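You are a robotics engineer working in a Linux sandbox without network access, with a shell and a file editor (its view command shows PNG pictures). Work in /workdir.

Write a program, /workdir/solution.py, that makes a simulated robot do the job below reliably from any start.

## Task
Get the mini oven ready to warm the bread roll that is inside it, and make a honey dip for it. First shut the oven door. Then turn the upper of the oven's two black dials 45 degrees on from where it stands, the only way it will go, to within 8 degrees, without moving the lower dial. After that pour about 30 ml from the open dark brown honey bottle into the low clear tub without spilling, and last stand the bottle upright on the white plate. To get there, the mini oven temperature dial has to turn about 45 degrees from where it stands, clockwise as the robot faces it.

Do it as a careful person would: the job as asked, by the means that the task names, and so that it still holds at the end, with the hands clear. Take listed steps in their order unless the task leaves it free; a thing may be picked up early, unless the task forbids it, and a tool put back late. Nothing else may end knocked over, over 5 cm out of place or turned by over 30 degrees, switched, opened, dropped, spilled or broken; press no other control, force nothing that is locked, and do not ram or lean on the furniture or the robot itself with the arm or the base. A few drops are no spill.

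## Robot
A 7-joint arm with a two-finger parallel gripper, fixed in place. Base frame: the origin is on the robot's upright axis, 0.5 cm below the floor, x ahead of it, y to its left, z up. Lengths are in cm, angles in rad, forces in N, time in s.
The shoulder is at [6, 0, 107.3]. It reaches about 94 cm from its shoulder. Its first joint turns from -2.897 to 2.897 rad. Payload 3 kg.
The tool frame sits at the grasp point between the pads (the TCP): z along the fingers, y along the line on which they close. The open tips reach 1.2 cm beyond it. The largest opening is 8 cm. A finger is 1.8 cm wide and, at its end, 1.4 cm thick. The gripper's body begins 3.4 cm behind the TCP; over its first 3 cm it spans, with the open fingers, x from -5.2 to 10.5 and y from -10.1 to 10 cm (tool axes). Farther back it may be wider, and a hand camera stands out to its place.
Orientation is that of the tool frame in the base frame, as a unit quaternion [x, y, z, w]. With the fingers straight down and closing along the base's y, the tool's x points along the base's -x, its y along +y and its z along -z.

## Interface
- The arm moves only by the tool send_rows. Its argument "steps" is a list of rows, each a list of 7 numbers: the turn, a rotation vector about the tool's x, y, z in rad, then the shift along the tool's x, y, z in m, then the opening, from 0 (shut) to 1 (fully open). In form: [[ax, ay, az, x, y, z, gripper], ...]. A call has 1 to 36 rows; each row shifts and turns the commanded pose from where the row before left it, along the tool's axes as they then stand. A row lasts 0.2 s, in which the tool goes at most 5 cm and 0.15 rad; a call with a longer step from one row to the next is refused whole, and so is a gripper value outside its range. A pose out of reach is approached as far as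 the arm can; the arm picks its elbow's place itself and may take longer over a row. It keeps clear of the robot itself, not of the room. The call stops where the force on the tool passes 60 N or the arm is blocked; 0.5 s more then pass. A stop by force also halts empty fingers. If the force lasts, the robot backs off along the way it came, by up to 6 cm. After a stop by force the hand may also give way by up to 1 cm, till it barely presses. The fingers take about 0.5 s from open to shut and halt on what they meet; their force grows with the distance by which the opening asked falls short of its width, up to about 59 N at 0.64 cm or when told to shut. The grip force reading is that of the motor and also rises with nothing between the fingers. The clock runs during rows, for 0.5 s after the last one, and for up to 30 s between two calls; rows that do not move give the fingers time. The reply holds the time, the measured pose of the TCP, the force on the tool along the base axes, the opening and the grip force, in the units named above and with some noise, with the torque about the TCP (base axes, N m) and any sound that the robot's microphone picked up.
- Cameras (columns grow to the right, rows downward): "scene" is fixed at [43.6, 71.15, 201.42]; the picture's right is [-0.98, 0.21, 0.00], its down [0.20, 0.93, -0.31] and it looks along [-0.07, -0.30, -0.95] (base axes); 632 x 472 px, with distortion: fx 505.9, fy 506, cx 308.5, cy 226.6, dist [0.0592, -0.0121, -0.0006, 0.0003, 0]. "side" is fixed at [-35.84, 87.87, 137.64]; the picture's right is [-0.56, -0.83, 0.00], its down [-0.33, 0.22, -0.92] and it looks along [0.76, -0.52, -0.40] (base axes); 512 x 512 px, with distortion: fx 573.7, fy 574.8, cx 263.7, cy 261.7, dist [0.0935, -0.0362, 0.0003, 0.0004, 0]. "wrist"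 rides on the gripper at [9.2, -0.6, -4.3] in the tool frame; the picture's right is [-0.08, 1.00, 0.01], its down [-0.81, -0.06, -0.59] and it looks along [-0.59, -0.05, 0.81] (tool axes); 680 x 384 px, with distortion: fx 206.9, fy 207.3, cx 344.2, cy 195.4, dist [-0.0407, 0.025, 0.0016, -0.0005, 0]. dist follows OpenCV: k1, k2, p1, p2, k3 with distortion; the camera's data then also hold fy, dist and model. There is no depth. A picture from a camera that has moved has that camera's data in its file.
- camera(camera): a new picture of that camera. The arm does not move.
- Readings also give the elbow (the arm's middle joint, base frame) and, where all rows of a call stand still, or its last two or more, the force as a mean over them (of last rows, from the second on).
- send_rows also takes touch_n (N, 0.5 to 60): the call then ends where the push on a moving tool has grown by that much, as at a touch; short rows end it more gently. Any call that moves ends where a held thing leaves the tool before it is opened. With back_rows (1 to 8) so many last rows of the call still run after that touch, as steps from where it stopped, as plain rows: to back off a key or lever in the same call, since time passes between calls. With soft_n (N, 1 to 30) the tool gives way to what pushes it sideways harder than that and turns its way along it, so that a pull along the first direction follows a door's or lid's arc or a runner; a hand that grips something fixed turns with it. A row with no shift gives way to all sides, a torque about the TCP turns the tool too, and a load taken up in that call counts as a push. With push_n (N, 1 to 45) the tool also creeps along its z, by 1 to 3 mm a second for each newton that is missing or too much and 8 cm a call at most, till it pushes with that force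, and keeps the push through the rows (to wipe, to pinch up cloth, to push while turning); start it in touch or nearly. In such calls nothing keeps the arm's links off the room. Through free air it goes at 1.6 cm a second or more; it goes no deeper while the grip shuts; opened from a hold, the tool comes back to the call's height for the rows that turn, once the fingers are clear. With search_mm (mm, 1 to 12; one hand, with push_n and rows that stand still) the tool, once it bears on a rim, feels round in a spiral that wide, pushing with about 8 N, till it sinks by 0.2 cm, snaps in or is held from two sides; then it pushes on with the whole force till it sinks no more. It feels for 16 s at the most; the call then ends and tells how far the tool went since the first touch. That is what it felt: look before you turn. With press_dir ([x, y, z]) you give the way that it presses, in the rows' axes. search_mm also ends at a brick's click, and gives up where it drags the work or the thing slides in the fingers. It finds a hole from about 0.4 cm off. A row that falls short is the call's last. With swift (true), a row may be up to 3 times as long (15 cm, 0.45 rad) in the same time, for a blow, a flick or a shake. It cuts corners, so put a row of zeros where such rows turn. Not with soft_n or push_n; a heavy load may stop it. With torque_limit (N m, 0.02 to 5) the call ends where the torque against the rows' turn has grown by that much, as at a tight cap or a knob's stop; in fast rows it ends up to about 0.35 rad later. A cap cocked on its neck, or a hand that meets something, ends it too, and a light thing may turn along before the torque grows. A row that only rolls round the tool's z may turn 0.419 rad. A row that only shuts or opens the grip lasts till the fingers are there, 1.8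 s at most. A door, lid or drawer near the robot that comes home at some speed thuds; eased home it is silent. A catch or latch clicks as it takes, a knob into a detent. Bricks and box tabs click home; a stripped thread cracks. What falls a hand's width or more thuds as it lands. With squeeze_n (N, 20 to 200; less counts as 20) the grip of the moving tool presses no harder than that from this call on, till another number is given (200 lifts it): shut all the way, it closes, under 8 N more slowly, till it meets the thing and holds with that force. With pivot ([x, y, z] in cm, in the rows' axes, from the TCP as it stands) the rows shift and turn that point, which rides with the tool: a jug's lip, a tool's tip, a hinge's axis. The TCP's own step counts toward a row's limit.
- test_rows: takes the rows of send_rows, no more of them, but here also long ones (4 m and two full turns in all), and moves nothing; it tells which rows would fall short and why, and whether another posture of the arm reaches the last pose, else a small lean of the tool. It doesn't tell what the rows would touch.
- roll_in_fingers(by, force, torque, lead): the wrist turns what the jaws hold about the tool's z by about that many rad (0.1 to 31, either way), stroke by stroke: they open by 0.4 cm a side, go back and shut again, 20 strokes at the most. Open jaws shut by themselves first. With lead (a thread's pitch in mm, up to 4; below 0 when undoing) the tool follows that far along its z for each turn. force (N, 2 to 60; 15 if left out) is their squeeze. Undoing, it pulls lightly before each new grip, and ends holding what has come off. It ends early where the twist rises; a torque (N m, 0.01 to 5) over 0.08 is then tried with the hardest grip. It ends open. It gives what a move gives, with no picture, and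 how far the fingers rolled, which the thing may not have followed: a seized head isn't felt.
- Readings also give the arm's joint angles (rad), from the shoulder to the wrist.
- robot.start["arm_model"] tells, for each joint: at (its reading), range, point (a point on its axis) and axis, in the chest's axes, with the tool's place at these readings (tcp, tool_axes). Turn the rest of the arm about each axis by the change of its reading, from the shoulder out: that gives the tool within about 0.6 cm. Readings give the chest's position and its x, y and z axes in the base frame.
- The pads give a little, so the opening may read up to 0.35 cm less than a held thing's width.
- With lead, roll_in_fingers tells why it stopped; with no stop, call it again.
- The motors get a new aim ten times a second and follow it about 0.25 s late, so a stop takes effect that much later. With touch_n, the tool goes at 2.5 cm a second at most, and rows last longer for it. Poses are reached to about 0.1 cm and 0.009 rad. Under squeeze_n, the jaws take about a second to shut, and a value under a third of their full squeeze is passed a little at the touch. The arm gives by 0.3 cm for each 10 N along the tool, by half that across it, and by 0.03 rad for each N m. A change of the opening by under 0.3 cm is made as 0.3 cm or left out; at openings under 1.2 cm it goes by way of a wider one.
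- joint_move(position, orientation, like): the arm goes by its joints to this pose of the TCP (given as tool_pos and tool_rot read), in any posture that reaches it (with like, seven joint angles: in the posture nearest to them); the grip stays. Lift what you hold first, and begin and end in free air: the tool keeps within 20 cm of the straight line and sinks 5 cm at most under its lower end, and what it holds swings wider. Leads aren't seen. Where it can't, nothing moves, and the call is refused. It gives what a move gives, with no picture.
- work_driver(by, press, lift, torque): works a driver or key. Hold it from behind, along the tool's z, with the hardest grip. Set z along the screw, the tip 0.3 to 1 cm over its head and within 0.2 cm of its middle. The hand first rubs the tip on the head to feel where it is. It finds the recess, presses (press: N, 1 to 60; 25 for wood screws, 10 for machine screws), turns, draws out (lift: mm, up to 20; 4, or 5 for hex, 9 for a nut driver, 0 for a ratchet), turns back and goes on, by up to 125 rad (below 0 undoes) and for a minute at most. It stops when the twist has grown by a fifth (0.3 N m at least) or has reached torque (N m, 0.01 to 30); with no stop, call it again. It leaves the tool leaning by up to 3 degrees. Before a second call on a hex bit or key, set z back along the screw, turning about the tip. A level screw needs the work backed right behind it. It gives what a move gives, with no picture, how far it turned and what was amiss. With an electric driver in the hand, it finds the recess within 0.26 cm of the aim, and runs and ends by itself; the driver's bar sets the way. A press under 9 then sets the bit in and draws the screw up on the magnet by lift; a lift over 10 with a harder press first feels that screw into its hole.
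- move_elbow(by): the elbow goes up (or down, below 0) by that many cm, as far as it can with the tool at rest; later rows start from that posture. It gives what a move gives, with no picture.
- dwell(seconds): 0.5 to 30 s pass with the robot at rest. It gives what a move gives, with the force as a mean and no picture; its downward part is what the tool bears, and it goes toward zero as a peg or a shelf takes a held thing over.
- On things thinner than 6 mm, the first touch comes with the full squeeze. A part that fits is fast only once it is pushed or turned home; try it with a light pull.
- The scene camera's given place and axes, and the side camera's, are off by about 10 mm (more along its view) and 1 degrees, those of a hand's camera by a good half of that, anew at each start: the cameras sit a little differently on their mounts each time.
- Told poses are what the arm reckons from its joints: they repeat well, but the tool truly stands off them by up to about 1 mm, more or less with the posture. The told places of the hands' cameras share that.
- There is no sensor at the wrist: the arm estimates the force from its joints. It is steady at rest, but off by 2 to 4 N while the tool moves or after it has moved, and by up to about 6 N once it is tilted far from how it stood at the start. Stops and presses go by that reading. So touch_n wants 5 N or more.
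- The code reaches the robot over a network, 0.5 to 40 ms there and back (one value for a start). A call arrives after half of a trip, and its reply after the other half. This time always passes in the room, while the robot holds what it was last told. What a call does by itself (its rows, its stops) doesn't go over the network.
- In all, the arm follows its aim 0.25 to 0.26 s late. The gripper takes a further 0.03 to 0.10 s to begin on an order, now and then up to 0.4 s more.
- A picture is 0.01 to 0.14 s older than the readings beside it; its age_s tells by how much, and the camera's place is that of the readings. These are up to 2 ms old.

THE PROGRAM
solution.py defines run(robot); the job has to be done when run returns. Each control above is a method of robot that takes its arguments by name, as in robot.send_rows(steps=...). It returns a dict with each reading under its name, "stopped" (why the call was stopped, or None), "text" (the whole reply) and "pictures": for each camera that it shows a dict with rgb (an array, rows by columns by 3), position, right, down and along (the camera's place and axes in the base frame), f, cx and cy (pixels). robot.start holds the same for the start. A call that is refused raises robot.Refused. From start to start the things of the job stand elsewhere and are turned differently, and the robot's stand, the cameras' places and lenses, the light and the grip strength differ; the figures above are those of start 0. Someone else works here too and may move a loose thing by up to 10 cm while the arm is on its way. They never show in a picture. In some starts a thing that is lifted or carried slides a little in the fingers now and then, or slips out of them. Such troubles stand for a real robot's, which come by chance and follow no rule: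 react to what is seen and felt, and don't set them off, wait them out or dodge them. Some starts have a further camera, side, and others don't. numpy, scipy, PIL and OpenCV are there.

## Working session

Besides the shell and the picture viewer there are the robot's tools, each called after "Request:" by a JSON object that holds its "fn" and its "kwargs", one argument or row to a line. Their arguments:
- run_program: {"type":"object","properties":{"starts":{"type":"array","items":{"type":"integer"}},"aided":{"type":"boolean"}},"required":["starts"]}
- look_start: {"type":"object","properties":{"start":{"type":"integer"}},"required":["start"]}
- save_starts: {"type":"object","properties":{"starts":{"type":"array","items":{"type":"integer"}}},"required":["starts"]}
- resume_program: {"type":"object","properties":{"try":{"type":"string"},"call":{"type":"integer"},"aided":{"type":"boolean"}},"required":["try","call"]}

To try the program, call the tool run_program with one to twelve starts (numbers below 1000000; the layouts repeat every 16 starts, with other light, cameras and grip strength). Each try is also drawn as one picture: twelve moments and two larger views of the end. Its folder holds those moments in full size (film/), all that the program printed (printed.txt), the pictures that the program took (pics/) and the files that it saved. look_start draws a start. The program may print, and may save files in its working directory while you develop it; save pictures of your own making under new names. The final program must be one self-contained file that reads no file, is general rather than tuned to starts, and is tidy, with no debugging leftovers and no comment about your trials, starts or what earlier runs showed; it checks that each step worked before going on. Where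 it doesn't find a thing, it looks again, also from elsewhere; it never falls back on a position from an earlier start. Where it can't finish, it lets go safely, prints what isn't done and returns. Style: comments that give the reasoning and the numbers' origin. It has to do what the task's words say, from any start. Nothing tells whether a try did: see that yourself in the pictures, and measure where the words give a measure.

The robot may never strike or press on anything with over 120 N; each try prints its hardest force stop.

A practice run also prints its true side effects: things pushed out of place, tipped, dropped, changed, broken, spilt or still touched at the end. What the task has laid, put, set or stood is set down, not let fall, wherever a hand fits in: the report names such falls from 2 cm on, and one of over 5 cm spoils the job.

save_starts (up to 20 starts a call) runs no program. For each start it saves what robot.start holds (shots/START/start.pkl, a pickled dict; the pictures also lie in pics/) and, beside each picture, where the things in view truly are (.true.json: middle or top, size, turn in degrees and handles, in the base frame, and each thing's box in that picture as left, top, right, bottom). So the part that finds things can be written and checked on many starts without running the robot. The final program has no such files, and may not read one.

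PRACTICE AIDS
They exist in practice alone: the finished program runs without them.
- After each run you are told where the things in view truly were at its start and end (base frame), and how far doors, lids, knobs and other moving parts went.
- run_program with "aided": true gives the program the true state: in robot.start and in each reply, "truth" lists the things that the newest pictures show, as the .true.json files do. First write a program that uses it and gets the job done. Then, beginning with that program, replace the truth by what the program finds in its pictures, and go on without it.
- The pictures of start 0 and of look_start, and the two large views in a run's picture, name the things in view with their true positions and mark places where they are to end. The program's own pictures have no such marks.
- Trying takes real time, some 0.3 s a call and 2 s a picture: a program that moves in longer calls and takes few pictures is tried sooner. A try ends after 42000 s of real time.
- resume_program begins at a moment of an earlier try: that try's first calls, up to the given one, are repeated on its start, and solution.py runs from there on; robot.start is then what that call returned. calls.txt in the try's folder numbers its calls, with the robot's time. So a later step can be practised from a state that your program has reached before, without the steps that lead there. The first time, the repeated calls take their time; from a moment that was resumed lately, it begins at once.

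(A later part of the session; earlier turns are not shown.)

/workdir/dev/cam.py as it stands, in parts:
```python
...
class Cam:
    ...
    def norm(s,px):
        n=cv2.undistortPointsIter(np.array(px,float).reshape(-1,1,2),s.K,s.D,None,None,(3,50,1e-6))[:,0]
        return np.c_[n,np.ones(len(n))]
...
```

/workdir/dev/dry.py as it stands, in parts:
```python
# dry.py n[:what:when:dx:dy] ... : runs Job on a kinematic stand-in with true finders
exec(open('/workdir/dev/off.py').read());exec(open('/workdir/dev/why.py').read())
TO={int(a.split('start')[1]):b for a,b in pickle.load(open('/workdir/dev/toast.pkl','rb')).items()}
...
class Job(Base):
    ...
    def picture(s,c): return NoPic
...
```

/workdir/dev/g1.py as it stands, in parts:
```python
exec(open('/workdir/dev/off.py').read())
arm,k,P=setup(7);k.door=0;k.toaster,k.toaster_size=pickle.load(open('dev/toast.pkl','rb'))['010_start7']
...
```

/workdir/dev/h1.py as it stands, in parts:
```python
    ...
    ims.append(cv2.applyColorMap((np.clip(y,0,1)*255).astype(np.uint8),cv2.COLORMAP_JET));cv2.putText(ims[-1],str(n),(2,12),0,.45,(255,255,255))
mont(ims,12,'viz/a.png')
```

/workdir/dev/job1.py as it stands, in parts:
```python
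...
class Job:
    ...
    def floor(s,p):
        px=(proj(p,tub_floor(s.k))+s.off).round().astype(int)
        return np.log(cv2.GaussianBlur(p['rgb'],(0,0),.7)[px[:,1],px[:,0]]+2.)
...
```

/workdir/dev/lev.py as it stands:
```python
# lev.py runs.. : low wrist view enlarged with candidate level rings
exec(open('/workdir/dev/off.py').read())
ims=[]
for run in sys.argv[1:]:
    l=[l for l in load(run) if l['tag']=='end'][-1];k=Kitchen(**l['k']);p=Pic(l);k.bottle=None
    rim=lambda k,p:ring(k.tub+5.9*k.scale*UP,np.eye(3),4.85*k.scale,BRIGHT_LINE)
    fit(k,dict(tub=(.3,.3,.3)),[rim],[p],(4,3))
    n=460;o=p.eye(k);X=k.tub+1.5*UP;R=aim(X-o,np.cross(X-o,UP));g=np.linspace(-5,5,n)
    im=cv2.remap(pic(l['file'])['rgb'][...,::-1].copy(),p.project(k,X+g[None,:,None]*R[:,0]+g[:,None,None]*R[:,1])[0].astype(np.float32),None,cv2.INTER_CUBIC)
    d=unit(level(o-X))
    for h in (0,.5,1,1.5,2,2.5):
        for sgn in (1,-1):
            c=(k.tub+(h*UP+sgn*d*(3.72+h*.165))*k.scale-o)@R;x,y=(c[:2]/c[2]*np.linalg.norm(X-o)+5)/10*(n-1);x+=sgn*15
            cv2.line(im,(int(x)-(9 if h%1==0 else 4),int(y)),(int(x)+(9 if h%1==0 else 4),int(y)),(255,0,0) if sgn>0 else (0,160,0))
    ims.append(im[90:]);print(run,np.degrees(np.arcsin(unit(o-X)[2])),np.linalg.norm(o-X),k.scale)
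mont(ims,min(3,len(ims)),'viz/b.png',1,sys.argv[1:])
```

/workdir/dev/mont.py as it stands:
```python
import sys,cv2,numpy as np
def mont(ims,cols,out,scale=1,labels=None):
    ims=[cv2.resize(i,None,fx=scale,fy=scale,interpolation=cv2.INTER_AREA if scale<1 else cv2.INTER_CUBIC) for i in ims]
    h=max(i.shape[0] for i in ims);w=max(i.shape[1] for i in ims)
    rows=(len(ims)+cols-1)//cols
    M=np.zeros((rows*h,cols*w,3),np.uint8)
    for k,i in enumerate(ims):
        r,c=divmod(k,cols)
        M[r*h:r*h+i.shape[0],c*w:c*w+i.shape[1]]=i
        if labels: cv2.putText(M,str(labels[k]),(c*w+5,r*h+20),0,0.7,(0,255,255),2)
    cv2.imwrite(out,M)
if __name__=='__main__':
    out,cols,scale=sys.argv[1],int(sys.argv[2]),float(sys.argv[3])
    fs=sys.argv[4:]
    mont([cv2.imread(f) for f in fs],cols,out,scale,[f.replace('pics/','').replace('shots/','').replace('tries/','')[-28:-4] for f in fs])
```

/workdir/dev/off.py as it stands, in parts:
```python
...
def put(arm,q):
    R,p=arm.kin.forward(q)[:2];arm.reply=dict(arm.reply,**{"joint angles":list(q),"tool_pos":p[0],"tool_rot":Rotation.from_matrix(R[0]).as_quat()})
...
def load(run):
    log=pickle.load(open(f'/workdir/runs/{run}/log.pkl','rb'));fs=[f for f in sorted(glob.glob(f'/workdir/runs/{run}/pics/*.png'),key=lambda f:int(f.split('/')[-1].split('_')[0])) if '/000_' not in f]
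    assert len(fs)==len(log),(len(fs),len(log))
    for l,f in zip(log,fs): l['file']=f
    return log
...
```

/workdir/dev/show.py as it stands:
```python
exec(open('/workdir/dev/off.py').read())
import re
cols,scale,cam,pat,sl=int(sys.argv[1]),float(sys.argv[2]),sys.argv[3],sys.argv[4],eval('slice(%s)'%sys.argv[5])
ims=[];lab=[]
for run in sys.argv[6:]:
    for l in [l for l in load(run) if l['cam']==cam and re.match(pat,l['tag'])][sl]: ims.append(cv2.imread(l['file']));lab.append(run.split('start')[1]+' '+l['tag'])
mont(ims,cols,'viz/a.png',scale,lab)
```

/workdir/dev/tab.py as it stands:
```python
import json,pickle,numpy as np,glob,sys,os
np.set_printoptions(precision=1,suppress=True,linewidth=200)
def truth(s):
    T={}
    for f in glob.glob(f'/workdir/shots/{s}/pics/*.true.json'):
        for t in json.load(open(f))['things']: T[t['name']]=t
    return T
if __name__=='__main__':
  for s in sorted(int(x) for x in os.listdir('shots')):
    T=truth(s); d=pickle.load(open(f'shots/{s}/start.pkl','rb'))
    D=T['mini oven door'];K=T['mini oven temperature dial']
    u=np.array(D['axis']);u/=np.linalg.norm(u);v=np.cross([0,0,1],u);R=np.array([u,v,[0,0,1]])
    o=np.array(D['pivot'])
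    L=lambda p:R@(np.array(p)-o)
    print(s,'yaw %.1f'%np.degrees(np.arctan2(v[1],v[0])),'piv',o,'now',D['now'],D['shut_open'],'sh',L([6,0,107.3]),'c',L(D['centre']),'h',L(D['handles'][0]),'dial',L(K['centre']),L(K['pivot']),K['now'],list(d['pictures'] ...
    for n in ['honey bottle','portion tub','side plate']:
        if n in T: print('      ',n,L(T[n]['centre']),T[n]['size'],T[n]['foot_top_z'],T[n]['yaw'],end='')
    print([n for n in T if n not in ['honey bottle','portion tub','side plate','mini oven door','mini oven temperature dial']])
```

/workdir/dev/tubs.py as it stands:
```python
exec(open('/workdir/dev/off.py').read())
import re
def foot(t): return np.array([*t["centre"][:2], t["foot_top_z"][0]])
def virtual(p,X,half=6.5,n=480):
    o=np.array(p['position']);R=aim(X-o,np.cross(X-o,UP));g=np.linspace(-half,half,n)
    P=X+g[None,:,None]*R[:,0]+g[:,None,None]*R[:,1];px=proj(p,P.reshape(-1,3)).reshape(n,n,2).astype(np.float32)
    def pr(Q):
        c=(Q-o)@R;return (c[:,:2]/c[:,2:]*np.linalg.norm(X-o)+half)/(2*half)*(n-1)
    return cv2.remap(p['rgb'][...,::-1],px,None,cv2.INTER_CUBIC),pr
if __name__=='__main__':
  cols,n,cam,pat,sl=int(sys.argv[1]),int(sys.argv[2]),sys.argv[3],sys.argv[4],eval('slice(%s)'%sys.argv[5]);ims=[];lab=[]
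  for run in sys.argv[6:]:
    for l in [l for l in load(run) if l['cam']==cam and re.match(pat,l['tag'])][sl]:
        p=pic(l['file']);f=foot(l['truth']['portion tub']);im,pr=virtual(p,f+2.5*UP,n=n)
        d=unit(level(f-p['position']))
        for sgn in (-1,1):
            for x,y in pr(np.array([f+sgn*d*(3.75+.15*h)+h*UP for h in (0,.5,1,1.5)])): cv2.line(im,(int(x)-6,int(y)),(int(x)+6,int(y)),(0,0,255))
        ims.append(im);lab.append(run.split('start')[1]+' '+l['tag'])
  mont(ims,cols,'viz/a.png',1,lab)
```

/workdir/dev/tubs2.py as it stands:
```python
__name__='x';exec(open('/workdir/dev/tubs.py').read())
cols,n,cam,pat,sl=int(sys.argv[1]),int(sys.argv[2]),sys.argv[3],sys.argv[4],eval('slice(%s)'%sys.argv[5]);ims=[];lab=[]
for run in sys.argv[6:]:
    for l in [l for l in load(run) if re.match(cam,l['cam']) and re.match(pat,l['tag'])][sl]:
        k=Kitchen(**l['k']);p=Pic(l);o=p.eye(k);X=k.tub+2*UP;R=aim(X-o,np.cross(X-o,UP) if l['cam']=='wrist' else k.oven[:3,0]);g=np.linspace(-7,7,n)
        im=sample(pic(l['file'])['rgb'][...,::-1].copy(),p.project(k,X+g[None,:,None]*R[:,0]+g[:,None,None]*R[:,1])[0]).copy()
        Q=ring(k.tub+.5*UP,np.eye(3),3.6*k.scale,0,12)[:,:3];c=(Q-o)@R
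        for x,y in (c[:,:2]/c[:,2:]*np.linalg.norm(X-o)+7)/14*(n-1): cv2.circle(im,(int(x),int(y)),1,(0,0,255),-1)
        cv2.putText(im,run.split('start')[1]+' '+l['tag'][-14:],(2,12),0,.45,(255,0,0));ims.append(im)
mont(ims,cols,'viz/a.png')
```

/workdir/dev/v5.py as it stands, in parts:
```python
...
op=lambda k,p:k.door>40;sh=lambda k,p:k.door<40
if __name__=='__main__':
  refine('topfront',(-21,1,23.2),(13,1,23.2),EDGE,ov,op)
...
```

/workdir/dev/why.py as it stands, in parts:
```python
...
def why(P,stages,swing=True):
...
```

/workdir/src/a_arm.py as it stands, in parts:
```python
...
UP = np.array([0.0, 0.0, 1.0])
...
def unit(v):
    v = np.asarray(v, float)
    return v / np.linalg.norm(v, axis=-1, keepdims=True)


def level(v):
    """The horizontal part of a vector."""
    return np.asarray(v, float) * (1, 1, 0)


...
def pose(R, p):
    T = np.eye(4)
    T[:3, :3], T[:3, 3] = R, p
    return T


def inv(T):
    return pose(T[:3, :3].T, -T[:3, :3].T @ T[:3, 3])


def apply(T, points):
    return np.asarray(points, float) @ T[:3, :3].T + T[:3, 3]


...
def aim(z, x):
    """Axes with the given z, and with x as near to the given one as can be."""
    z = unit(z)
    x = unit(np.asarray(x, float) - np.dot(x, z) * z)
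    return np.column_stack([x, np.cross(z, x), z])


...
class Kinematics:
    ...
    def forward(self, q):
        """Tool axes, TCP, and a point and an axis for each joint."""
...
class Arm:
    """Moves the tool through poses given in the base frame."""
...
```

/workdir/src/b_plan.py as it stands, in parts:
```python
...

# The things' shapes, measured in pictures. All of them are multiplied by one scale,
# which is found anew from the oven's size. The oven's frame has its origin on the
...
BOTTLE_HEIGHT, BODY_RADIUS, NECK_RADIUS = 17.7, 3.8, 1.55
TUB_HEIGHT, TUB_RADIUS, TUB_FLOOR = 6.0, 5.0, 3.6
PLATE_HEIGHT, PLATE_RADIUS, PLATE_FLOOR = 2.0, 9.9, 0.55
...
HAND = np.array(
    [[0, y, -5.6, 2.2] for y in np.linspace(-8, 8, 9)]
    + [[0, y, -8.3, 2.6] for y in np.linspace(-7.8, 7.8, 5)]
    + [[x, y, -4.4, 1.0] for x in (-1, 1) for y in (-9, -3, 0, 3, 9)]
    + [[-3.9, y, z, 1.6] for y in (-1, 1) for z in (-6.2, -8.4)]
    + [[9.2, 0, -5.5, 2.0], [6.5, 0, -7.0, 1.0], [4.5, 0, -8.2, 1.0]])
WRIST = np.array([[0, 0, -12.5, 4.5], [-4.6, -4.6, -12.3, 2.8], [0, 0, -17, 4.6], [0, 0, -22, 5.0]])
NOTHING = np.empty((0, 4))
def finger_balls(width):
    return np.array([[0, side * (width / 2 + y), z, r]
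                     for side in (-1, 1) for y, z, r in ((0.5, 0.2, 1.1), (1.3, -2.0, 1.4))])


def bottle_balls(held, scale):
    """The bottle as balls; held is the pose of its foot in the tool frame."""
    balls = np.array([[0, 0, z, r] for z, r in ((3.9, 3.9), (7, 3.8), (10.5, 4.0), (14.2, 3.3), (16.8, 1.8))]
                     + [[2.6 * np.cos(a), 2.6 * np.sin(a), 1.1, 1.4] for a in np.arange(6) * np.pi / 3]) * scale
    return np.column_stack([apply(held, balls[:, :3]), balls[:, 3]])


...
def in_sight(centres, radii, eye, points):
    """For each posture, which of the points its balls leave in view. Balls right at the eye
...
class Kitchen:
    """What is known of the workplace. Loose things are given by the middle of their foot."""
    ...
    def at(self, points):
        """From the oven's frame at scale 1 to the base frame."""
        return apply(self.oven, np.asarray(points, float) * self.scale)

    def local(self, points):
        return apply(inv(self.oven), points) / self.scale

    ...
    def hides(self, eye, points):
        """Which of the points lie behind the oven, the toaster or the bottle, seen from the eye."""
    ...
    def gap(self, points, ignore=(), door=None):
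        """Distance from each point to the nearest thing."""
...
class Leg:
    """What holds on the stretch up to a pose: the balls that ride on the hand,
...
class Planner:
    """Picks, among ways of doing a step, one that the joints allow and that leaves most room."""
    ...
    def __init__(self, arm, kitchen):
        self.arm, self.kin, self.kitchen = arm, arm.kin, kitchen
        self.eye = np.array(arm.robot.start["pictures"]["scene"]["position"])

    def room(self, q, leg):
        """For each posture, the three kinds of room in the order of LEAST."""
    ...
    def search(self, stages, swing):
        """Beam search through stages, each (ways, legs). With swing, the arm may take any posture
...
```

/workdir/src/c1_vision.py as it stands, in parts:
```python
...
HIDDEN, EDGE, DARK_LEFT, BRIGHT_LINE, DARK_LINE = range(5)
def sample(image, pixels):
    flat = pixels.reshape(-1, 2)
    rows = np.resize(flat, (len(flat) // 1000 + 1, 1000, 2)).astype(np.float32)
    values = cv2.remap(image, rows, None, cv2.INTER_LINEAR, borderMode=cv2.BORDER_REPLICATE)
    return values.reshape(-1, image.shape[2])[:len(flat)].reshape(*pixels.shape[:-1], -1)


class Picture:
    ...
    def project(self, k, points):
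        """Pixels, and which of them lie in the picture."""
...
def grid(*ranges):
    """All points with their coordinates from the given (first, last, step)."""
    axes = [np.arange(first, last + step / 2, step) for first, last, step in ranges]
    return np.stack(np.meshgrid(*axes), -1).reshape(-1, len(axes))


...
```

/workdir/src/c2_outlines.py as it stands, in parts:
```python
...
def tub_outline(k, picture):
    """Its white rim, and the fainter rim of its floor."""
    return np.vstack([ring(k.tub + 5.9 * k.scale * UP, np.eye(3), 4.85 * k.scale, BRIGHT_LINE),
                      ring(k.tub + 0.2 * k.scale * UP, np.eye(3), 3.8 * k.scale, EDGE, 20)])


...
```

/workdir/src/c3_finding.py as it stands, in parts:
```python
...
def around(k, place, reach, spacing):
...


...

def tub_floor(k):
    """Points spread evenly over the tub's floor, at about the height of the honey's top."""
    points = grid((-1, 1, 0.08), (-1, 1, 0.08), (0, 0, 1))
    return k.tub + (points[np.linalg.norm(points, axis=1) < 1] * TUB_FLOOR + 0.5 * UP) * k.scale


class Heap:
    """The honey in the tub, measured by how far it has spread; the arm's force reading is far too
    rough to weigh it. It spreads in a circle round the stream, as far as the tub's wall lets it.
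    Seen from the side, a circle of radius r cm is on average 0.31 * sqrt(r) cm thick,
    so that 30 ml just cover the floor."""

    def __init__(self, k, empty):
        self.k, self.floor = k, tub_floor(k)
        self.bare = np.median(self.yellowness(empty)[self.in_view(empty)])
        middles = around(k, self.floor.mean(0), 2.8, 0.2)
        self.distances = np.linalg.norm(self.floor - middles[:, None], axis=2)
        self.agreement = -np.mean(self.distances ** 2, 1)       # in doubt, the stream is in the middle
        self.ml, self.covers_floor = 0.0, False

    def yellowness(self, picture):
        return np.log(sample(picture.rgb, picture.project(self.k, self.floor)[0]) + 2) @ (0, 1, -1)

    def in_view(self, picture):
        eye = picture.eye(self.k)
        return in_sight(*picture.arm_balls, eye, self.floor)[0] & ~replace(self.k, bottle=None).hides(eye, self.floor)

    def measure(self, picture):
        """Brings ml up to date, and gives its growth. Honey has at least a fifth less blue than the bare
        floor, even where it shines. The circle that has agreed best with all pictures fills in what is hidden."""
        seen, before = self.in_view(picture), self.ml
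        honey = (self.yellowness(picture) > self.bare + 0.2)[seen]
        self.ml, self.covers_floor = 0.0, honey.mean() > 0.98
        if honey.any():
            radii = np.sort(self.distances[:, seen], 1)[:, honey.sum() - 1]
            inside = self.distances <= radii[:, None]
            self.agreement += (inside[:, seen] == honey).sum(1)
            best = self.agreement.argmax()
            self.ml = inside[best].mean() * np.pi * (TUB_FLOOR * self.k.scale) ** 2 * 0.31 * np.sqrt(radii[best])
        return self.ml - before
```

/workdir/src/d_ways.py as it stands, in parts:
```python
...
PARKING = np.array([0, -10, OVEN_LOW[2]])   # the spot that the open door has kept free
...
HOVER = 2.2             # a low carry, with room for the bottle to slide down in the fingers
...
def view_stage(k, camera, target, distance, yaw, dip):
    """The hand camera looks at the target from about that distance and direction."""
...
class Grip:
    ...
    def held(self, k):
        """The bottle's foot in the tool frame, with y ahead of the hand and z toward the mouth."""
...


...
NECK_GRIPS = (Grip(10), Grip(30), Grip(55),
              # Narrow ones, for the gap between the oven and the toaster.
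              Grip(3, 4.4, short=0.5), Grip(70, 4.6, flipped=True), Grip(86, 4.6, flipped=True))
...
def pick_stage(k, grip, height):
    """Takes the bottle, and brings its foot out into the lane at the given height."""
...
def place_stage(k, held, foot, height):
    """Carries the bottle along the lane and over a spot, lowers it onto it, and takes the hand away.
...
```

```bash
cd /workdir && grep -B2 -A2 -E "dev (3.65|0.50)" runs/016_start*/dev.txt | cut -c10-150; cat > dev/s1.py <<'E'
exec(open('/workdir/dev/off.py').read());exec(open('/workdir/dev/why.py').read())
class FakeR:
    def __init__(s,run): s.start=pickle.load(open(f'/workdir/runs/{run}/start.pkl','rb'))
def state(run,i):
    l=load(run)[i];arm=Arm(FakeR(run));put(arm,l['joints']);k=Kitchen(**l['k']);return arm,k,Planner(arm,k),l
E
python3 - <<'E'
exec(open('/workdir/dev/s1.py').read())
arm,k,P,l=state('016_start103',-1);print(k.toaster_size,k.scale,l['truth']['toaster'],k.local(l['truth']['toaster']['centre']),l['truth']['honey bottle'],k.local(l['truth']['toaster lever']['centre']),l['truth']['toaster lever'])
spot=k.at(PARKING);h=spot[2]+HOVER
for g in NECK_GRIPS[3:5]: why(P,[pick_stage(k,g,h),place_stage(k,g.held(k),spot,h)])
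g=NECK_GRIPS[4];ways,legs=pick_stage(k,g,h)
for w in ways:
    if 60<=w.detail[1]<=78:
        B=np.vstack([WRIST,HAND,finger_balls(g.opening)]);print(w.detail[1],[(round(float((G:=k.gap(apply(T,B[:,:3]),('bottle',))-B[:,3]).min()),1),int(G.argmin())) for T in w.poses])
print(list(l['truth']))
E
```

```text
start100/dev.txt:  swing dev 3.65 len 2.31 t 5.5
start100/dev.txt-find_oven 3 True 0.83/0.62 [0. 0. 0.] 
start100/dev.txt-  swing dev 0.03 len 0.67 t 2.2

start97/dev.txt-find_oven 3 True 0.83/0.58 [0. 0. 0.] 
start97/dev.txt-  swing dev 0.05 len 0.98 t 3.0
start97/dev.txt:  swing dev 0.50 len 2.07 t 4.1
start97/dev.txt-  swing dev 0.02 len 2.53 t 4.5
start97/dev.txt-find_plate 6 True 0.93/0.00 [67.4 -0.6 -4.4] [-4. -0.  5.]
[0.98 1.07 1.06] 1.0329597932124115 {'name': 'toaster', 'centre': [63.4, 16.3, 100.7], 'size': [17.5, 28.1, 21.2], 'yaw': -90.0, 'tilt': 0, 'foot_top_z': [90.1, 111.3]} [43.06 15.96 12.22] {'name': 'honey bottle', 'centre': [49.9, 33.9, 95.1], 'size': [8.0, 7.8, 18.2], 'yaw': 27.0, 'tilt': 0, 'foot_top_z': [86.0, 104.3]} [43.04 12.86 15.61] {'name': 'toaster lever', 'centre': [60.2, 16.3, 104.2], 'handles': [[47.8, 16.2, 108.2]], 'moves': 'slides', 'axis': [0.0, 0.0, -1.0], 'now': -0.0, 'shut_open': [0.0, 8.5]}

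    [(((0, 3), 'dial', 'hand'), 40), (((0, 1), 'dial', 'load'), 27), (((0, 3), 'toaster', 'hand'), 10), (((0, 1), 'oven', 'load'), 8), (((0, 1), 'joint', 4), 7), (('stage in/out', 92, 0), 1)]

    [(((0, 1), 'oven', 'load'), 132), (((0, 1), 'toaster', 'hand'), 13), (((0, 5), 'oven', 'load'), 12), (((0, 3), 'toaster', 'hand'), 8), (((0, 1), 'oven', 'hand'), 5), (('stage in/out', 170, 0), 1)]
60 [(9.0, 23), (1.5, 23), (0.9, 30), (0.9, 30), (8.3, 4), (8.3, 4)]
66 [(9.2, 23), (2.1, 23), (0.9, 30), (0.9, 30), (8.1, 23), (8.1, 23)]
72 [(9.7, 23), (1.2, 32), (1.0, 30), (1.0, 30), (7.3, 18), (7.3, 18)]
78 [(9.9, 32), (0.0, 32), (-0.1, 32), (1.0, 30), (6.4, 18), (6.4, 18)]
['mini oven door', 'mini oven temperature dial', 'honey bottle', 'portion tub', 'side plate', 'toaster lever', 'toaster', 'toaster cancel button', 'toaster browning dial', 'glue box', 'mini oven timer dial', 'bread roll']
```

```bash
cd /workdir && python3 - <<'E'
exec(open('/workdir/dev/s1.py').read())
def t(run,i,target,view):
    L=load(run);arm,k,P,l=state(run,i);put(arm,L[i-1]['joints']);p=arm.robot.start['pictures']['wrist'];a0=Arm(arm.robot);cam=inv(a0.tool)@pose(aim(p['along'],p['right']),p['position'])
    pl=P.search([view_stage(k,cam,k.at(target),*view)],True);print('from',arm.joints,'\ngot ',l['joints'],l['tool'][:3,3])
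    for c,q,w in pl[:3]: print('plan',q,w.poses[0][:3,3],round(c,2),P.room(q,Leg()))
    for q in (pl[0][1],l['joints']):
        Q=arm.joints+np.linspace(0,1,30)[:,None]*(q-arm.joints);g=arm.kin.forward(Q)[1];g=g-g[0];print(P.room(Q,Leg()).min(0),'aside',np.linalg.norm(np.cross(g,unit(g[-1])),axis=1).max().round(1),'sink',(g[:,2].min()-min(0,g[-1,2])).round(1),'beyond',(g@unit(g[-1])).min().round(1),((g@unit(g[-1])).max()-np.linalg.norm(g[-1])).round(1))
    return arm
t('016_start100',1,[8,-5,8],(50,0,50));a=t('016_start97',4,[45,-3,0],(42,20,52));print(a.kin.low,a.kin.high)
E
head -5 runs/016_start100/calls.txt; grep -ih refus runs/016*/calls.txt | head -3; grep -h swing runs/016_start*/dev.txt | awk '{print $3}' | sort -n | awk '{a[NR]=$1}END{print NR,a[int(NR/2)],a[int(NR*.9)],a[int(NR*.97)]}';  grep -h swing runs/016_start*/dev.txt | awk '{print $5}' | sort -n | awk '{a[NR]=$1}END{print NR,a[int(NR/2)],a[int(NR*.9)],a[NR]}'
```

```text
from [ 0.3  -0.35  0.06  1.81  0.02  1.68  0.36] 
got  [ 1.49 -0.95  0.31  2.51  2.17 -0.58  1.28] [ 12.08  31.29 133.09]
plan [ 2.07 -1.44 -0.29  2.82 -1.47  0.93 -1.95] [ 12.06  31.35 133.13] 0.64 [[18.29  7.15  0.22]]
plan [ 2.15 -1.46 -0.3   2.82 -1.51  1.   -1.95] [ 12.06  31.35 133.13] 0.65 [[18.29  6.92  0.22]]
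plan [ 1.7  -1.35 -0.18  2.84 -1.26  0.59 -2.03] [ 12.06  31.35 133.13] 0.66 [[18.29  7.57  0.2 ]]
[10.73  5.07  0.22] aside 3.9 sink 0.0 beyond 0.0 0.0
[10.73 -0.93 -0.  ] aside 22.3 sink 0.0 beyond 0.0 0.3
from [ 1.62  0.1   0.29  2.07 -1.51  1.55 -0.98] 
got  [ 1.53 -0.94 -1.    2.38 -0.59  0.58 -3.35] [ 53.15  21.34 123.68]
plan [ 1.79 -1.3  -1.05  2.32 -1.09  0.88 -3.05] [ 53.15  21.38 123.71] 0.8 [[7.07 7.73 0.42]]
plan [ 1.68 -1.13 -1.05  2.35 -0.9   0.73 -3.15] [ 53.15  21.38 123.71] 0.8 [[7.07 7.26 0.5 ]]
plan [ 1.47 -1.51 -0.94  2.54 -0.95  0.76 -3.2 ] [ 47.41  12.75 127.41] 0.94 [[12.    7.06  0.22]]
[6.45 3.73 0.42] aside 14.6 sink 0.0 beyond 0.0 -0.0
[2.75 4.27 0.3 ] aside 7.2 sink 0.0 beyond 0.0 0.0
[-2.86 -1.73 -2.86  0.1  -2.86 -0.58 -3.65] [2.86 1.73 2.86 3.04 2.86 3.12 2.08]
1 1.1 s send_rows
2 1.2 s camera
3 6.6 s joint_move
4 6.6 s camera
5 6.7 s camera
210 0.03 0.08 0.12
210 0.98 2.24 4.84
```

```bash
cd /workdir && python3 - <<'E'
exec(open('/workdir/dev/s1.py').read())
Q=[]
for r in glob.glob('runs/016*'):
    r=r[5:];a=Arm(FakeR(r))
    for i,l in enumerate(load(r)):
        if l['cam']=='wrist': Q.append([*l['joints'],*a.kin.forward(l['joints'])[2][0,3],int(r[9:]),i])
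Q=np.array(Q);np.set_printoptions(precision=1);print(Q[np.argsort(Q[:,1])[:8]]);print(Q[np.argsort(-Q[:,3])[:4]])
a=Arm(FakeR('016_start100'));print(a.kin.forward(np.array([2.07,-1.44,-0.29,2.82,-1.47,0.93,-1.95]))[2][0,3:5])
E
python3 dev/show.py 3 .7 scene survey 0,3 016_start100 >/dev/null; ls runs/016_start100/film | head -3;  ls runs/016_start100/pics | head -6
```

```text
[[  1.7  -1.3  -1.3   2.5  -1.2   0.6  -3.   17.2 -28.3 119.2 107.    4. ]
 [  1.6  -1.2  -1.    2.6  -1.    0.7  -3.   13.4 -28.2 122.1 108.    4. ]
 [  1.8  -1.2  -1.1   2.4  -0.9   0.8  -3.2  19.6 -25.7 122.1  98.    4. ]
 [  1.8  -1.2  -1.1   2.5  -1.3   0.8  -2.6  18.2 -25.6 123.5 101.    4. ]
 [  1.9  -1.1  -1.2   2.5  -1.5   0.6  -2.5  22.  -21.9 125.5 104.    4. ]
 [  1.8  -1.   -0.    2.8  -1.1   1.7  -1.2  11.9 -22.4 130.4 111.    4. ]
 [  1.1  -1.   -0.3   2.8  -0.6   1.4   1.7  -1.7 -21.9 130.2 111.   54. ]
 [  1.1  -1.   -0.9   2.8   1.    0.4   1.3   0.7 -24.3 128.5 100.    4. ]]
[[  1.4   0.1  -0.1   2.9  -2.    1.5  -0.1   8.8  10.2 138.2 107.   60. ]
 [  0.4  -0.8   0.3   2.9  -2.7   0.1  -0.2 -10.7  -4.5 135.  100.   48. ]
 [  1.6  -0.6  -0.    2.9  -0.9   1.6  -0.7   6.6 -11.9 137.7 103.    6. ]
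 [  1.6  -0.7  -0.1   2.9  -1.1   1.9  -0.7   7.2 -13.1 137.2 111.   58. ]]
[[ 22.6 -25.5 119.3]
 [ 10.3   8.9 133.8]]
00_0s.png
01_31s.png
02_61s.png
000_scene.json
000_scene.png
000_side.json
000_side.png
000_wrist.json
000_wrist.png
```

```bash
cd /workdir && python3 - <<'E'
f='src/c3_finding.py';s=open(f).read()
a=s.index('    def __init__(self, k, empty)');s=s[:a]+'''    def __init__(self, k, empty):
        self.k, self.floor = replace(k, bottle=None), tub_floor(k)
        self.bare = np.median(self.colours(empty)[self.in_view(empty)], 0)
        middles = around(k, self.floor.mean(0), 3, 0.2)
        self.distances = np.linalg.norm(self.floor - middles[:, None], axis=2)
        self.agreement = -np.mean(self.distances ** 2, 1)       # in doubt, the stream is in the middle
        self.ml, self.covers_floor = 0.0, False

    def colours(self, picture):
        return sample(picture.rgb, picture.project(self.k, self.floor)[0]) + 2

    def in_view(self, picture):
        eye = picture.eye(self.k)
        return in_sight(*picture.arm_balls, eye, self.floor)[0] & ~self.k.hides(eye, self.floor)

    def measure(self, picture):
        """Brings ml up to date, and gives its growth. Against the bare floor, honey has a fifth more green
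        than blue even where it shines. What is much darker and not yellow is the hand's camera or the bottle.
        The circle that has agreed best with all pictures fills in what is hidden."""
        _, green, blue = (self.colours(picture) / self.bare).T
        honey = green > 1.22 * blue
        seen, before = self.in_view(picture) & np.where(honey, green > 0.3, green > 0.6), self.ml
        if honey[seen].any():
            radii = np.sort(self.distances[:, seen], 1)[:, honey[seen].sum() - 1]
            inside = self.distances <= radii[:, None]
            self.agreement += (inside == honey)[:, seen].sum(1)
            best = self.agreement.argmax()
            self.ml = inside[best].mean() * np.pi * (TUB_FLOOR * self.k.scale) ** 2 * 0.31 * np.sqrt(radii[best])
            self.covers_floor = honey[seen].mean() > 0.985
        return self.ml - before
'''
open(f,'w').write(s)
E
cat > dev/h4.py <<'E'
exec(open('/workdir/dev/s1.py').read())
def P2(run,l):
    arm=Arm(FakeR(run));put(arm,l['joints']);arm.reply['width']=l['width'];return Picture(l['cam'],pic(l['file']),arm,NOTHING if l['held'] is None else bottle_balls(l['held'],l['k']['scale']))
if __name__=='__main__':
  ims=[]
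  for run in sys.argv[1:]:
    L=load(run);I=[i for i,l in enumerate(L) if l['tag'].startswith('dose')];k=Kitchen(**L[I[0]]['k']);h=Heap(k,P2(run,L[I[0]-1]));o=[];last=[]
    for i in I:
        p=P2(run,L[i]);h.measure(p);last.append(p)
        if h.ml: o.append('%.0f'%h.ml+'C'*int(h.covers_floor))
        if h.covers_floor: break
    m=around(k,h.floor.mean(0),3,.2)[h.agreement.argmax()]-k.tub;B=L[i]['tool']@L[i]['held'];print(run[9:],*o,'land along %.1f toward hand %.1f'%(m@unit(level(B[:3,2])),-m@B[:3,1]))
    for p in (last[-3],last[-1]):
        g=np.linspace(-6,6,130);im=sample(p.rgb,p.project(k,k.tub+.5*UP+g[None,:,None]*[1,0,0]+g[:,None,None]*[0,1,0])[0])[...,::-1].astype(np.uint8).copy()
        _,G,Bl=(h.colours(p)/h.bare).T;hn=G>1.22*Bl
        for X,v,d,y in zip(h.floor,h.in_view(p),np.where(hn,G>.3,G>.6),hn):
            x,yy=((X-k.tub)[:2]+6)/12*129
            if not(v and d and y): im[int(yy+.5),int(x+.5)]=(255,0,0) if not v else (0,255,0) if not d else (0,0,255)
        cv2.putText(im,run[9:],(2,12),0,.45,(255,0,0));ims.append(im)
  mont(ims,8,'viz/a.png',1.3)
E
python3 dev/h4.py $(for n in 97 98 99 100 101 102 104 107 108 110 111; do echo 016_start$n; done)
```

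```text
97 2 3 3 3 21 26C land along -0.7 toward hand 0.1
98 0 3 4 4 5 16 22 22 24 25C land along -0.6 toward hand 0.0
99 3 3 3 19 23 24 26 26 26 26 26 26 26 26 26 26 26 26 26 26 24 24 24 24 24 23 24 24 24 23 23 23 23 23 23 23 23 23 land along 0.0 toward hand -0.3
100 2 2 2 5 12 16 16 16 27C land along -0.8 toward hand 0.2
101 0 1 2 2 6 8 8 8 24 27C land along -1.4 toward hand -0.7
102 0 3 4 4 6 17 21 21 24C land along -0.6 toward hand 0.2
104 0 2 3 3 3 16 22 25C land along -0.7 toward hand -0.4
107 0 2 5 5 11 17 17 21 23 23 25C land along -0.9 toward hand 0.0
108 2 2 5 12 12 12 12 21 28C land along -1.1 toward hand 0.9
110 1 3 3 8 13 14 14 16 21 25 25 24 26C land along -1.0 toward hand 0.3
111 1 1 3 5 5 5 17 22 26C land along -1.1 toward hand 0.2
```

View /workdir/viz/a.png

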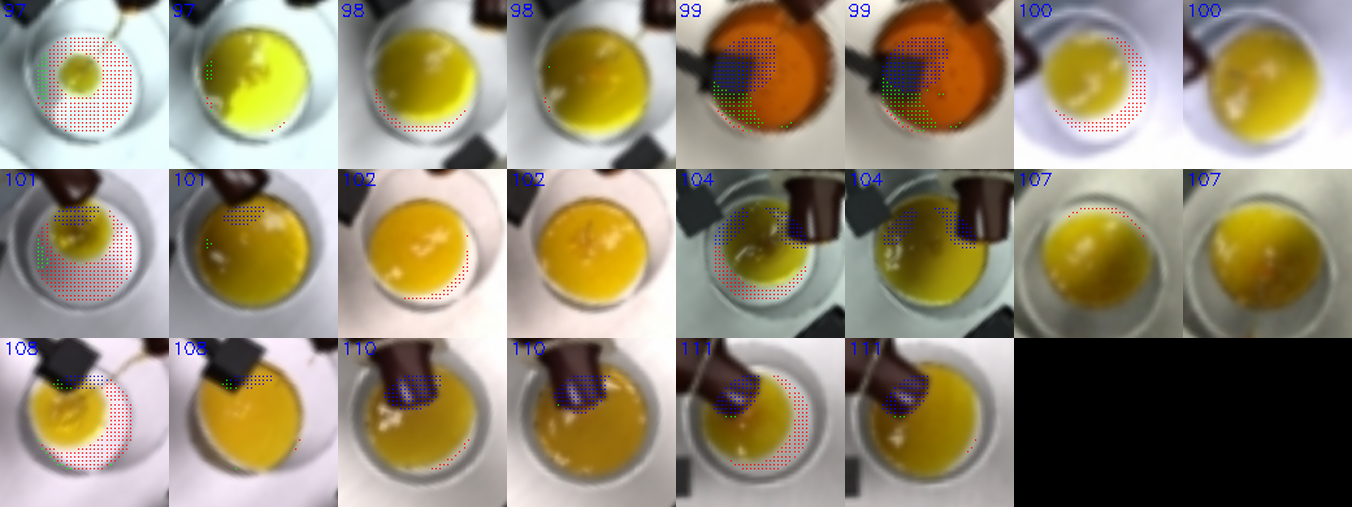

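```bash
cd /workdir && cat > dev/h5.py <<'E'
__name__='x';exec(open('/workdir/dev/h4.py').read())
for run in sys.argv[1:]:
    L=load(run);I=[i for i,l in enumerate(L) if l['tag'].startswith(('dose','rest','sett'))];k=Kitchen(**L[I[0]]['k']);PP=(lambda l:P2(run,l)) if run>'016' else Pic
    pts=grid((-5,5,.2),(-5,5,.2),(.5,.5,1));r=np.linalg.norm(pts[:,:2],axis=1);pts=k.tub+pts[r<5]*k.scale;r=r[r<5]
    col=lambda p:sample(p.rgb,p.project(k,pts)[0])+2
    bare=np.median(col(PP(L[I[0]-1]))[r<3.5],0);o=[]
    for i in I[:22] if '99' in run else I:
        p=PP(L[i]);_,G,B=(col(p)/bare).T;v=in_sight(*p.arm_balls,p.eye(k),pts)[0];hn=(G>1.22*B)
        A=((hn&v).sum()+(~v&(r<3.85)).sum())*.04
        if A>30: o.append('%.0f(%s)'%(A,L[i]['tag'].split()[-1]))
    print(run[9:],'s %.2f'%k.scale,*o)
E
python3 dev/h5.py 015_start0 $(for n in 97 98 99 100 101 102 104 107 108 110 111; do echo 016_start$n; done)
```

```text
0 s 1.03 31(2) 35(3) 35(0) 40(1) 46(2) 49(3) 51(settled)
97 s 1.01 41(21) 47(25)
98 s 1.00 42(22) 42(22) 47(24) 51(25) 54(26)
99 s 1.00 35(19) 42(24) 42(23) 49(26) 49(26) 48(26) 49(26) 51(26) 50(26) 52(26) 51(26) 52(26) 53(26) 53(26)
100 s 1.00 32(16) 32(16) 32(16) 53(27) 56(27)
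101 s 0.98 46(24) 56(27)
102 s 0.98 35(17) 43(21) 43(21) 51(24) 54(24)
104 s 0.98 35(16) 44(22) 50(25) 50(25)
107 s 0.97 38(17) 37(17) 45(21) 49(23) 49(23) 55(25) 55(25)
108 s 1.00 41(21) 47(28)
110 s 0.98 33(16) 42(21) 49(25) 49(25) 49(24) 54(26) 54(26)
111 s 0.99 34(17) 44(22) 52(26) 53(26)
```

```bash
cd /workdir && python3 - <<'E'
f='src/c3_finding.py';s=open(f).read()
a=s.index('def tub_floor');s=s[:a]+'''class Heap:
    """The honey in the tub, measured by how far it has spread; the arm's force reading is far too
    rough to weigh it. It spreads in a circle round the stream, as far as the tub's wall lets it.
    Seen from the side, a circle of radius r cm is on average 0.33 * sqrt(r) cm thick,
    so that 30 ml just cover the floor."""
    CELL = 0.2

    def __init__(self, k, empty):
        self.k, self.ml = replace(k, bottle=None), 0.0
        self.cells = around(k, k.tub + 0.4 * UP, TUB_RADIUS, self.CELL)
        middles = around(k, k.tub + 0.4 * UP, 3, self.CELL)
        self.radius = np.linalg.norm(level(self.cells - k.tub), axis=1) / k.scale
        self.distances = np.linalg.norm(self.cells - middles[:, None], axis=2)
        self.agreement = -np.mean(self.distances ** 2, 1)       # in doubt, the stream is in the middle
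        self.bare = np.median(self.colours(empty)[self.in_view(empty)], 0)

    def colours(self, picture):
        return sample(picture.rgb, picture.project(self.k, self.cells)[0]) + 2

    def in_view(self, picture):
        eye = picture.eye(self.k)
        return (in_sight(*picture.arm_balls, eye, self.cells)[0] & ~self.k.hides(eye, self.cells)
                & (self.radius < TUB_RADIUS))

    def yellow(self, picture):
        """Against the bare floor, honey has a fifth more green than blue, even where it shines.
        Along its blurred border, it ends where its colour has fallen to half."""
        side = round(len(self.cells) ** 0.5)
        _, green, blue = (self.colours(picture) / self.bare).T.reshape(3, side, side)
        tinted = green > 1.2 * blue + 0.03
        strong = green - blue > ndimage.maximum_filter(green - blue, 7) / 2
        return (tinted & (strong | ndimage.minimum_filter(tinted, 5))).ravel()

    def measure(self, picture):
        """Brings ml up to date, and gives its growth. Each middle has one circle that is as large as
        the honey in view; the one that has agreed best with all pictures fills in what is hidden."""
        seen, floor, before = self.in_view(picture), self.radius < TUB_FLOOR, self.ml
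        honey = self.yellow(picture) & seen
        if (honey & floor).any():
            radii = np.sort(self.distances[:, seen & floor], 1)[:, :honey.sum()][:, -1]
            inside = (self.distances <= radii[:, None]) & floor
            self.agreement += (inside == honey)[:, seen].sum(1)
            best = self.agreement.argmax()
            self.ml = np.where(seen, honey, inside[best]).sum() * self.CELL ** 2 * 0.33 * np.sqrt(radii[best])
        return self.ml - before
'''
open(f,'w').write(s)
for f,a,b in (('src/b_plan.py','6.0, 5.0, 3.6','6.0, 5.0, 3.8'),('src/c2_outlines.py','3.8 * k.scale, EDGE, 20','TUB_FLOOR * k.scale, EDGE, 20')):
    s=open(f).read();assert a in s;open(f,'w').write(s.replace(a,b))
E
cat > dev/h5.py <<'E'
__name__='x';exec(open('/workdir/dev/h4.py').read());ims=[]
for run in sys.argv[1:]:
    L=load(run);I=[i for i,l in enumerate(L) if l['tag'].startswith(('dose','rest','sett'))];k=Kitchen(**L[I[0]]['k']);PP=(lambda l:P2(run,l)) if run>'016' else Pic
    h=Heap(k,PP(L[I[0]-1]));o=[]
    for i in I[:18] if '016_start99' in run else I:
        p=PP(L[i]);h.measure(p)
        if h.ml: o.append('%.0f'%h.ml)
    m=around(k,k.tub,3,.2)[h.agreement.argmax()]-k.tub;print(run[9:],'s %.2f off %.1f:'%(k.scale,np.linalg.norm(m)),*o)
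    im=cv2.resize(h.colours(p).reshape(51,51,3)[...,::-1].clip(0,255).astype(np.uint8),None,fx=3,fy=3)
    for m,c in ((h.yellow(p),(0,0,255)),(h.in_view(p),(255,0,0))): cv2.drawContours(im,cv2.findContours(np.kron(m.reshape(51,51),np.ones((3,3))).astype(np.uint8),1,1)[0],-1,c)
    cv2.putText(im,run[9:],(2,12),0,.45,(255,0,0));ims.append(im)
mont(ims,6,'viz/a.png')
E
python3 dev/h5.py 015_start0 $(for n in 97 98 99 100 101 102 104 107 108 110 111; do echo 016_start$n; done)
```

```text
0 s 1.03 off 1.0: 0 0 0 1 1 1 1 4 5 5 5 9 16 19 19 23 29 31 33
97 s 1.01 off 0.7: 1 2 2 3 21 27
98 s 1.00 off 0.7: 0 2 3 3 4 14 22 22 27 30 32
99 s 1.00 off 0.4: 1 1 2 16 22 22 27 27 26 26 28 28 28
100 s 1.00 off 1.0: 1 2 1 4 10 16 15 16 34 35
101 s 0.98 off 1.6: 0 0 1 1 5 7 7 7 28 36
102 s 0.98 off 0.8: 0 3 3 3 5 16 22 22 28 30
104 s 0.98 off 0.8: 0 2 2 2 3 16 24 31 31
107 s 0.97 off 0.9: 0 2 4 4 9 18 18 23 26 26 32 31
108 s 1.00 off 1.4: 1 1 4 10 11 11 11 21 26
110 s 0.98 off 1.0: 1 2 2 6 12 14 14 17 24 29 29 29 34 33
111 s 0.99 off 1.1: 0 1 2 3 3 3 18 26 33 33
```

View /workdir/viz/a.png

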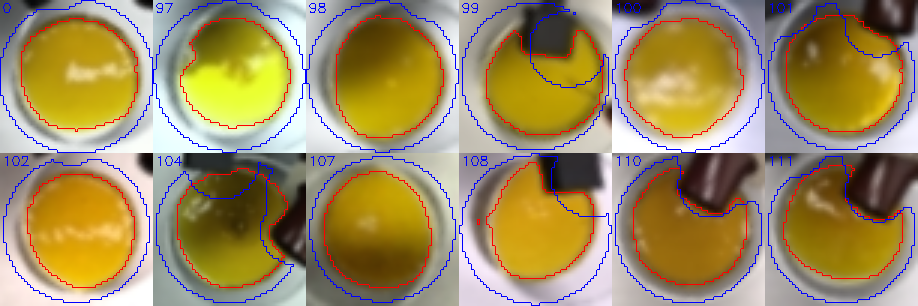

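```bash
cd /workdir && sed -i "s/k=Kitchen(\*\*L\[I\[0\]\]\['k'\]);PP/k=Kitchen(**L[I[0]-1]['k']);PP/" dev/h5.py && python3 dev/h5.py 015_start0 $(for n in 97 98 99 100 101 102 104 107 108 110 111; do echo 016_start$n; done) | awk '{print $1,$5,$(NF-3),$(NF-2),$(NF-1),$NF}' | tr '\n' ';'; python3 dev/lev.py 016_start98 016_start104 016_start107; python3 -c "
import cv2,numpy as np
a,b=cv2.imread('viz/a.png'),cv2.imread('viz/b.png');b=(255*(b/255)**.7).astype(np.uint8);cv2.imwrite('viz/a.png',np.vstack([np.pad(a,((0,0),(0,b.shape[1]-a.shape[1]),(0,0))),b[40:340]]))
import pickle
for n in (98,104,107): print(pickle.load(open(f'runs/016_start{n}/log.pkl','rb'))[-1]['truth']['portion tub']['size'])"
```

```text
0 1.0: 23 29 31 33;97 0.6: 2 3 21 26;98 0.7: 22 27 30 32;99 0.3: 27 30 29 30;100 0.6: 15 15 32 34;101 1.4: 7 7 28 36;102 0.8: 22 22 28 30;104 0.6: 16 24 31 31;107 0.9: 26 26 32 31;108 0.6: 11 11 20 25;110 0.8: 31 31 34 34;111 0.4: 18 26 32 33;016_start98 33.13084036945162 26.9679368778093 1.0048136861482546
016_start104 33.53040287302261 27.349527418332602 0.9826574832798372
016_start107 34.53901347859474 27.421141474500352 0.9729975334586725
[10.0, 9.8, 6.0]
[9.8, 9.5, 5.9]
[9.7, 9.5, 5.9]
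```

View /workdir/viz/a.png

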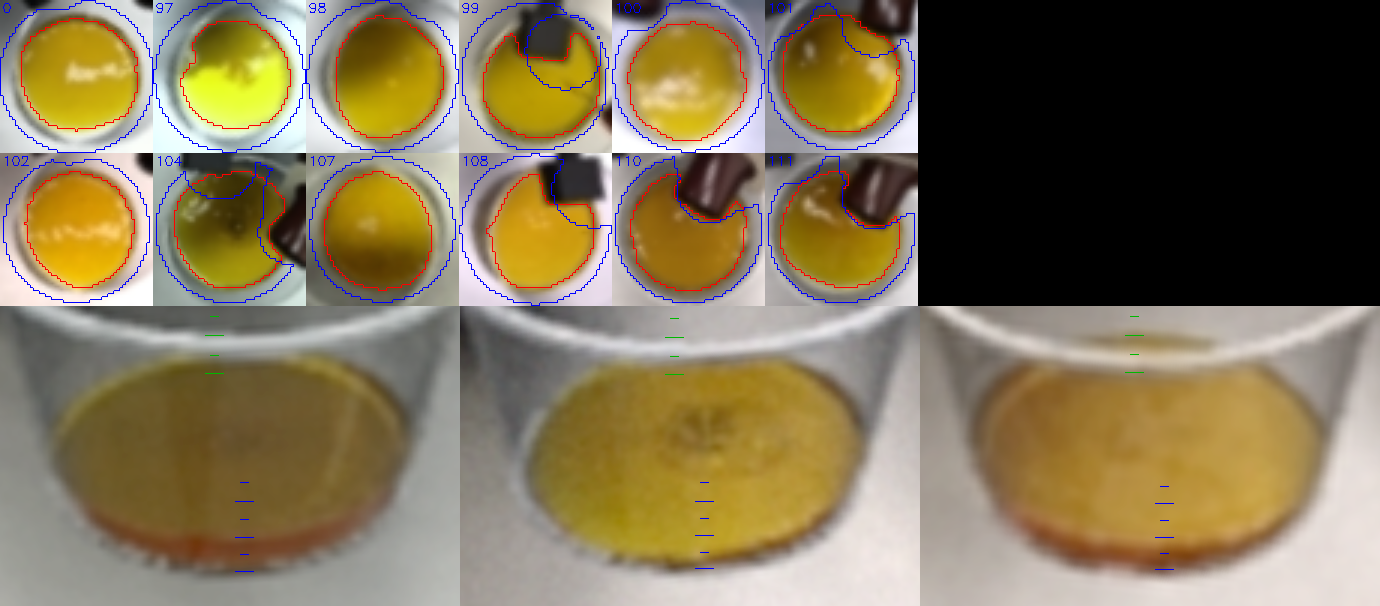

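```bash
cd /workdir && python3 - <<'E'
f='src/c3_finding.py';s=open(f).read()
a=s.index('    def in_view(self, picture)');b=s.index('    def yellow(')
s=s[:a]+'''    def in_view(self, picture):
        """The cells that neither the arm, nor the things around, nor the tub's white rim hide."""
        k, eye = self.k, picture.eye(self.k)
        rays = eye - self.cells
        at_rim = np.linalg.norm(level(self.cells + rays / rays[:, 2:] * 5.5 - k.tub), axis=1) / k.scale
        return (in_sight(*picture.arm_balls, eye, self.cells)[0] & ~k.hides(eye, self.cells)
                & (np.abs(at_rim - TUB_RIM) > 0.45) & (self.radius < TUB_RIM))

'''+s[b:]
open(f,'w').write(s.replace('0.33 * ','0.31 * '))
for f,a,b in (('src/b_plan.py','TUB_RADIUS, TUB_FLOOR = 6.0, 5.0, 3.8','TUB_RADIUS, TUB_RIM, TUB_FLOOR = 6.0, 5.0, 4.85, 3.8'),('src/c2_outlines.py','4.85 * k.scale','TUB_RIM * k.scale')):
    s=open(f).read();assert a in s;open(f,'w').write(s.replace(a,b))
E
python3 dev/tubs2.py 6 153 scene 'dose|stand|pour_honey' -9,-3 016_start108; cp viz/a.png viz/b.png
python3 dev/h5.py 015_start0 $(for n in 97 98 99 100 101 102 104 107 108 110 111; do echo 016_start$n; done) | awk '{print $1,$5,$(NF-3),$(NF-2),$(NF-1),$NF}' | tr '\n' ';'; python3 -c "
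import cv2,numpy as np
a,b=cv2.imread('viz/a.png'),cv2.imread('viz/b.png');cv2.imwrite('viz/a.png',np.vstack([a,b]))"
```

```text
0 1.0: 21 27 31 33;97 0.6: 2 2 20 29;98 0.7: 21 28 30 31;99 0.8: 31 32 32 32;100 0.6: 14 14 30 30;101 1.4: 6 6 27 34;102 0.8: 22 22 29 30;104 0.6: 15 23 29 29;107 0.9: 30 30 31 31;108 0.6: 10 9 20 26;110 0.8: 29 29 32 32;111 0.4: 16 24 30 30;
```

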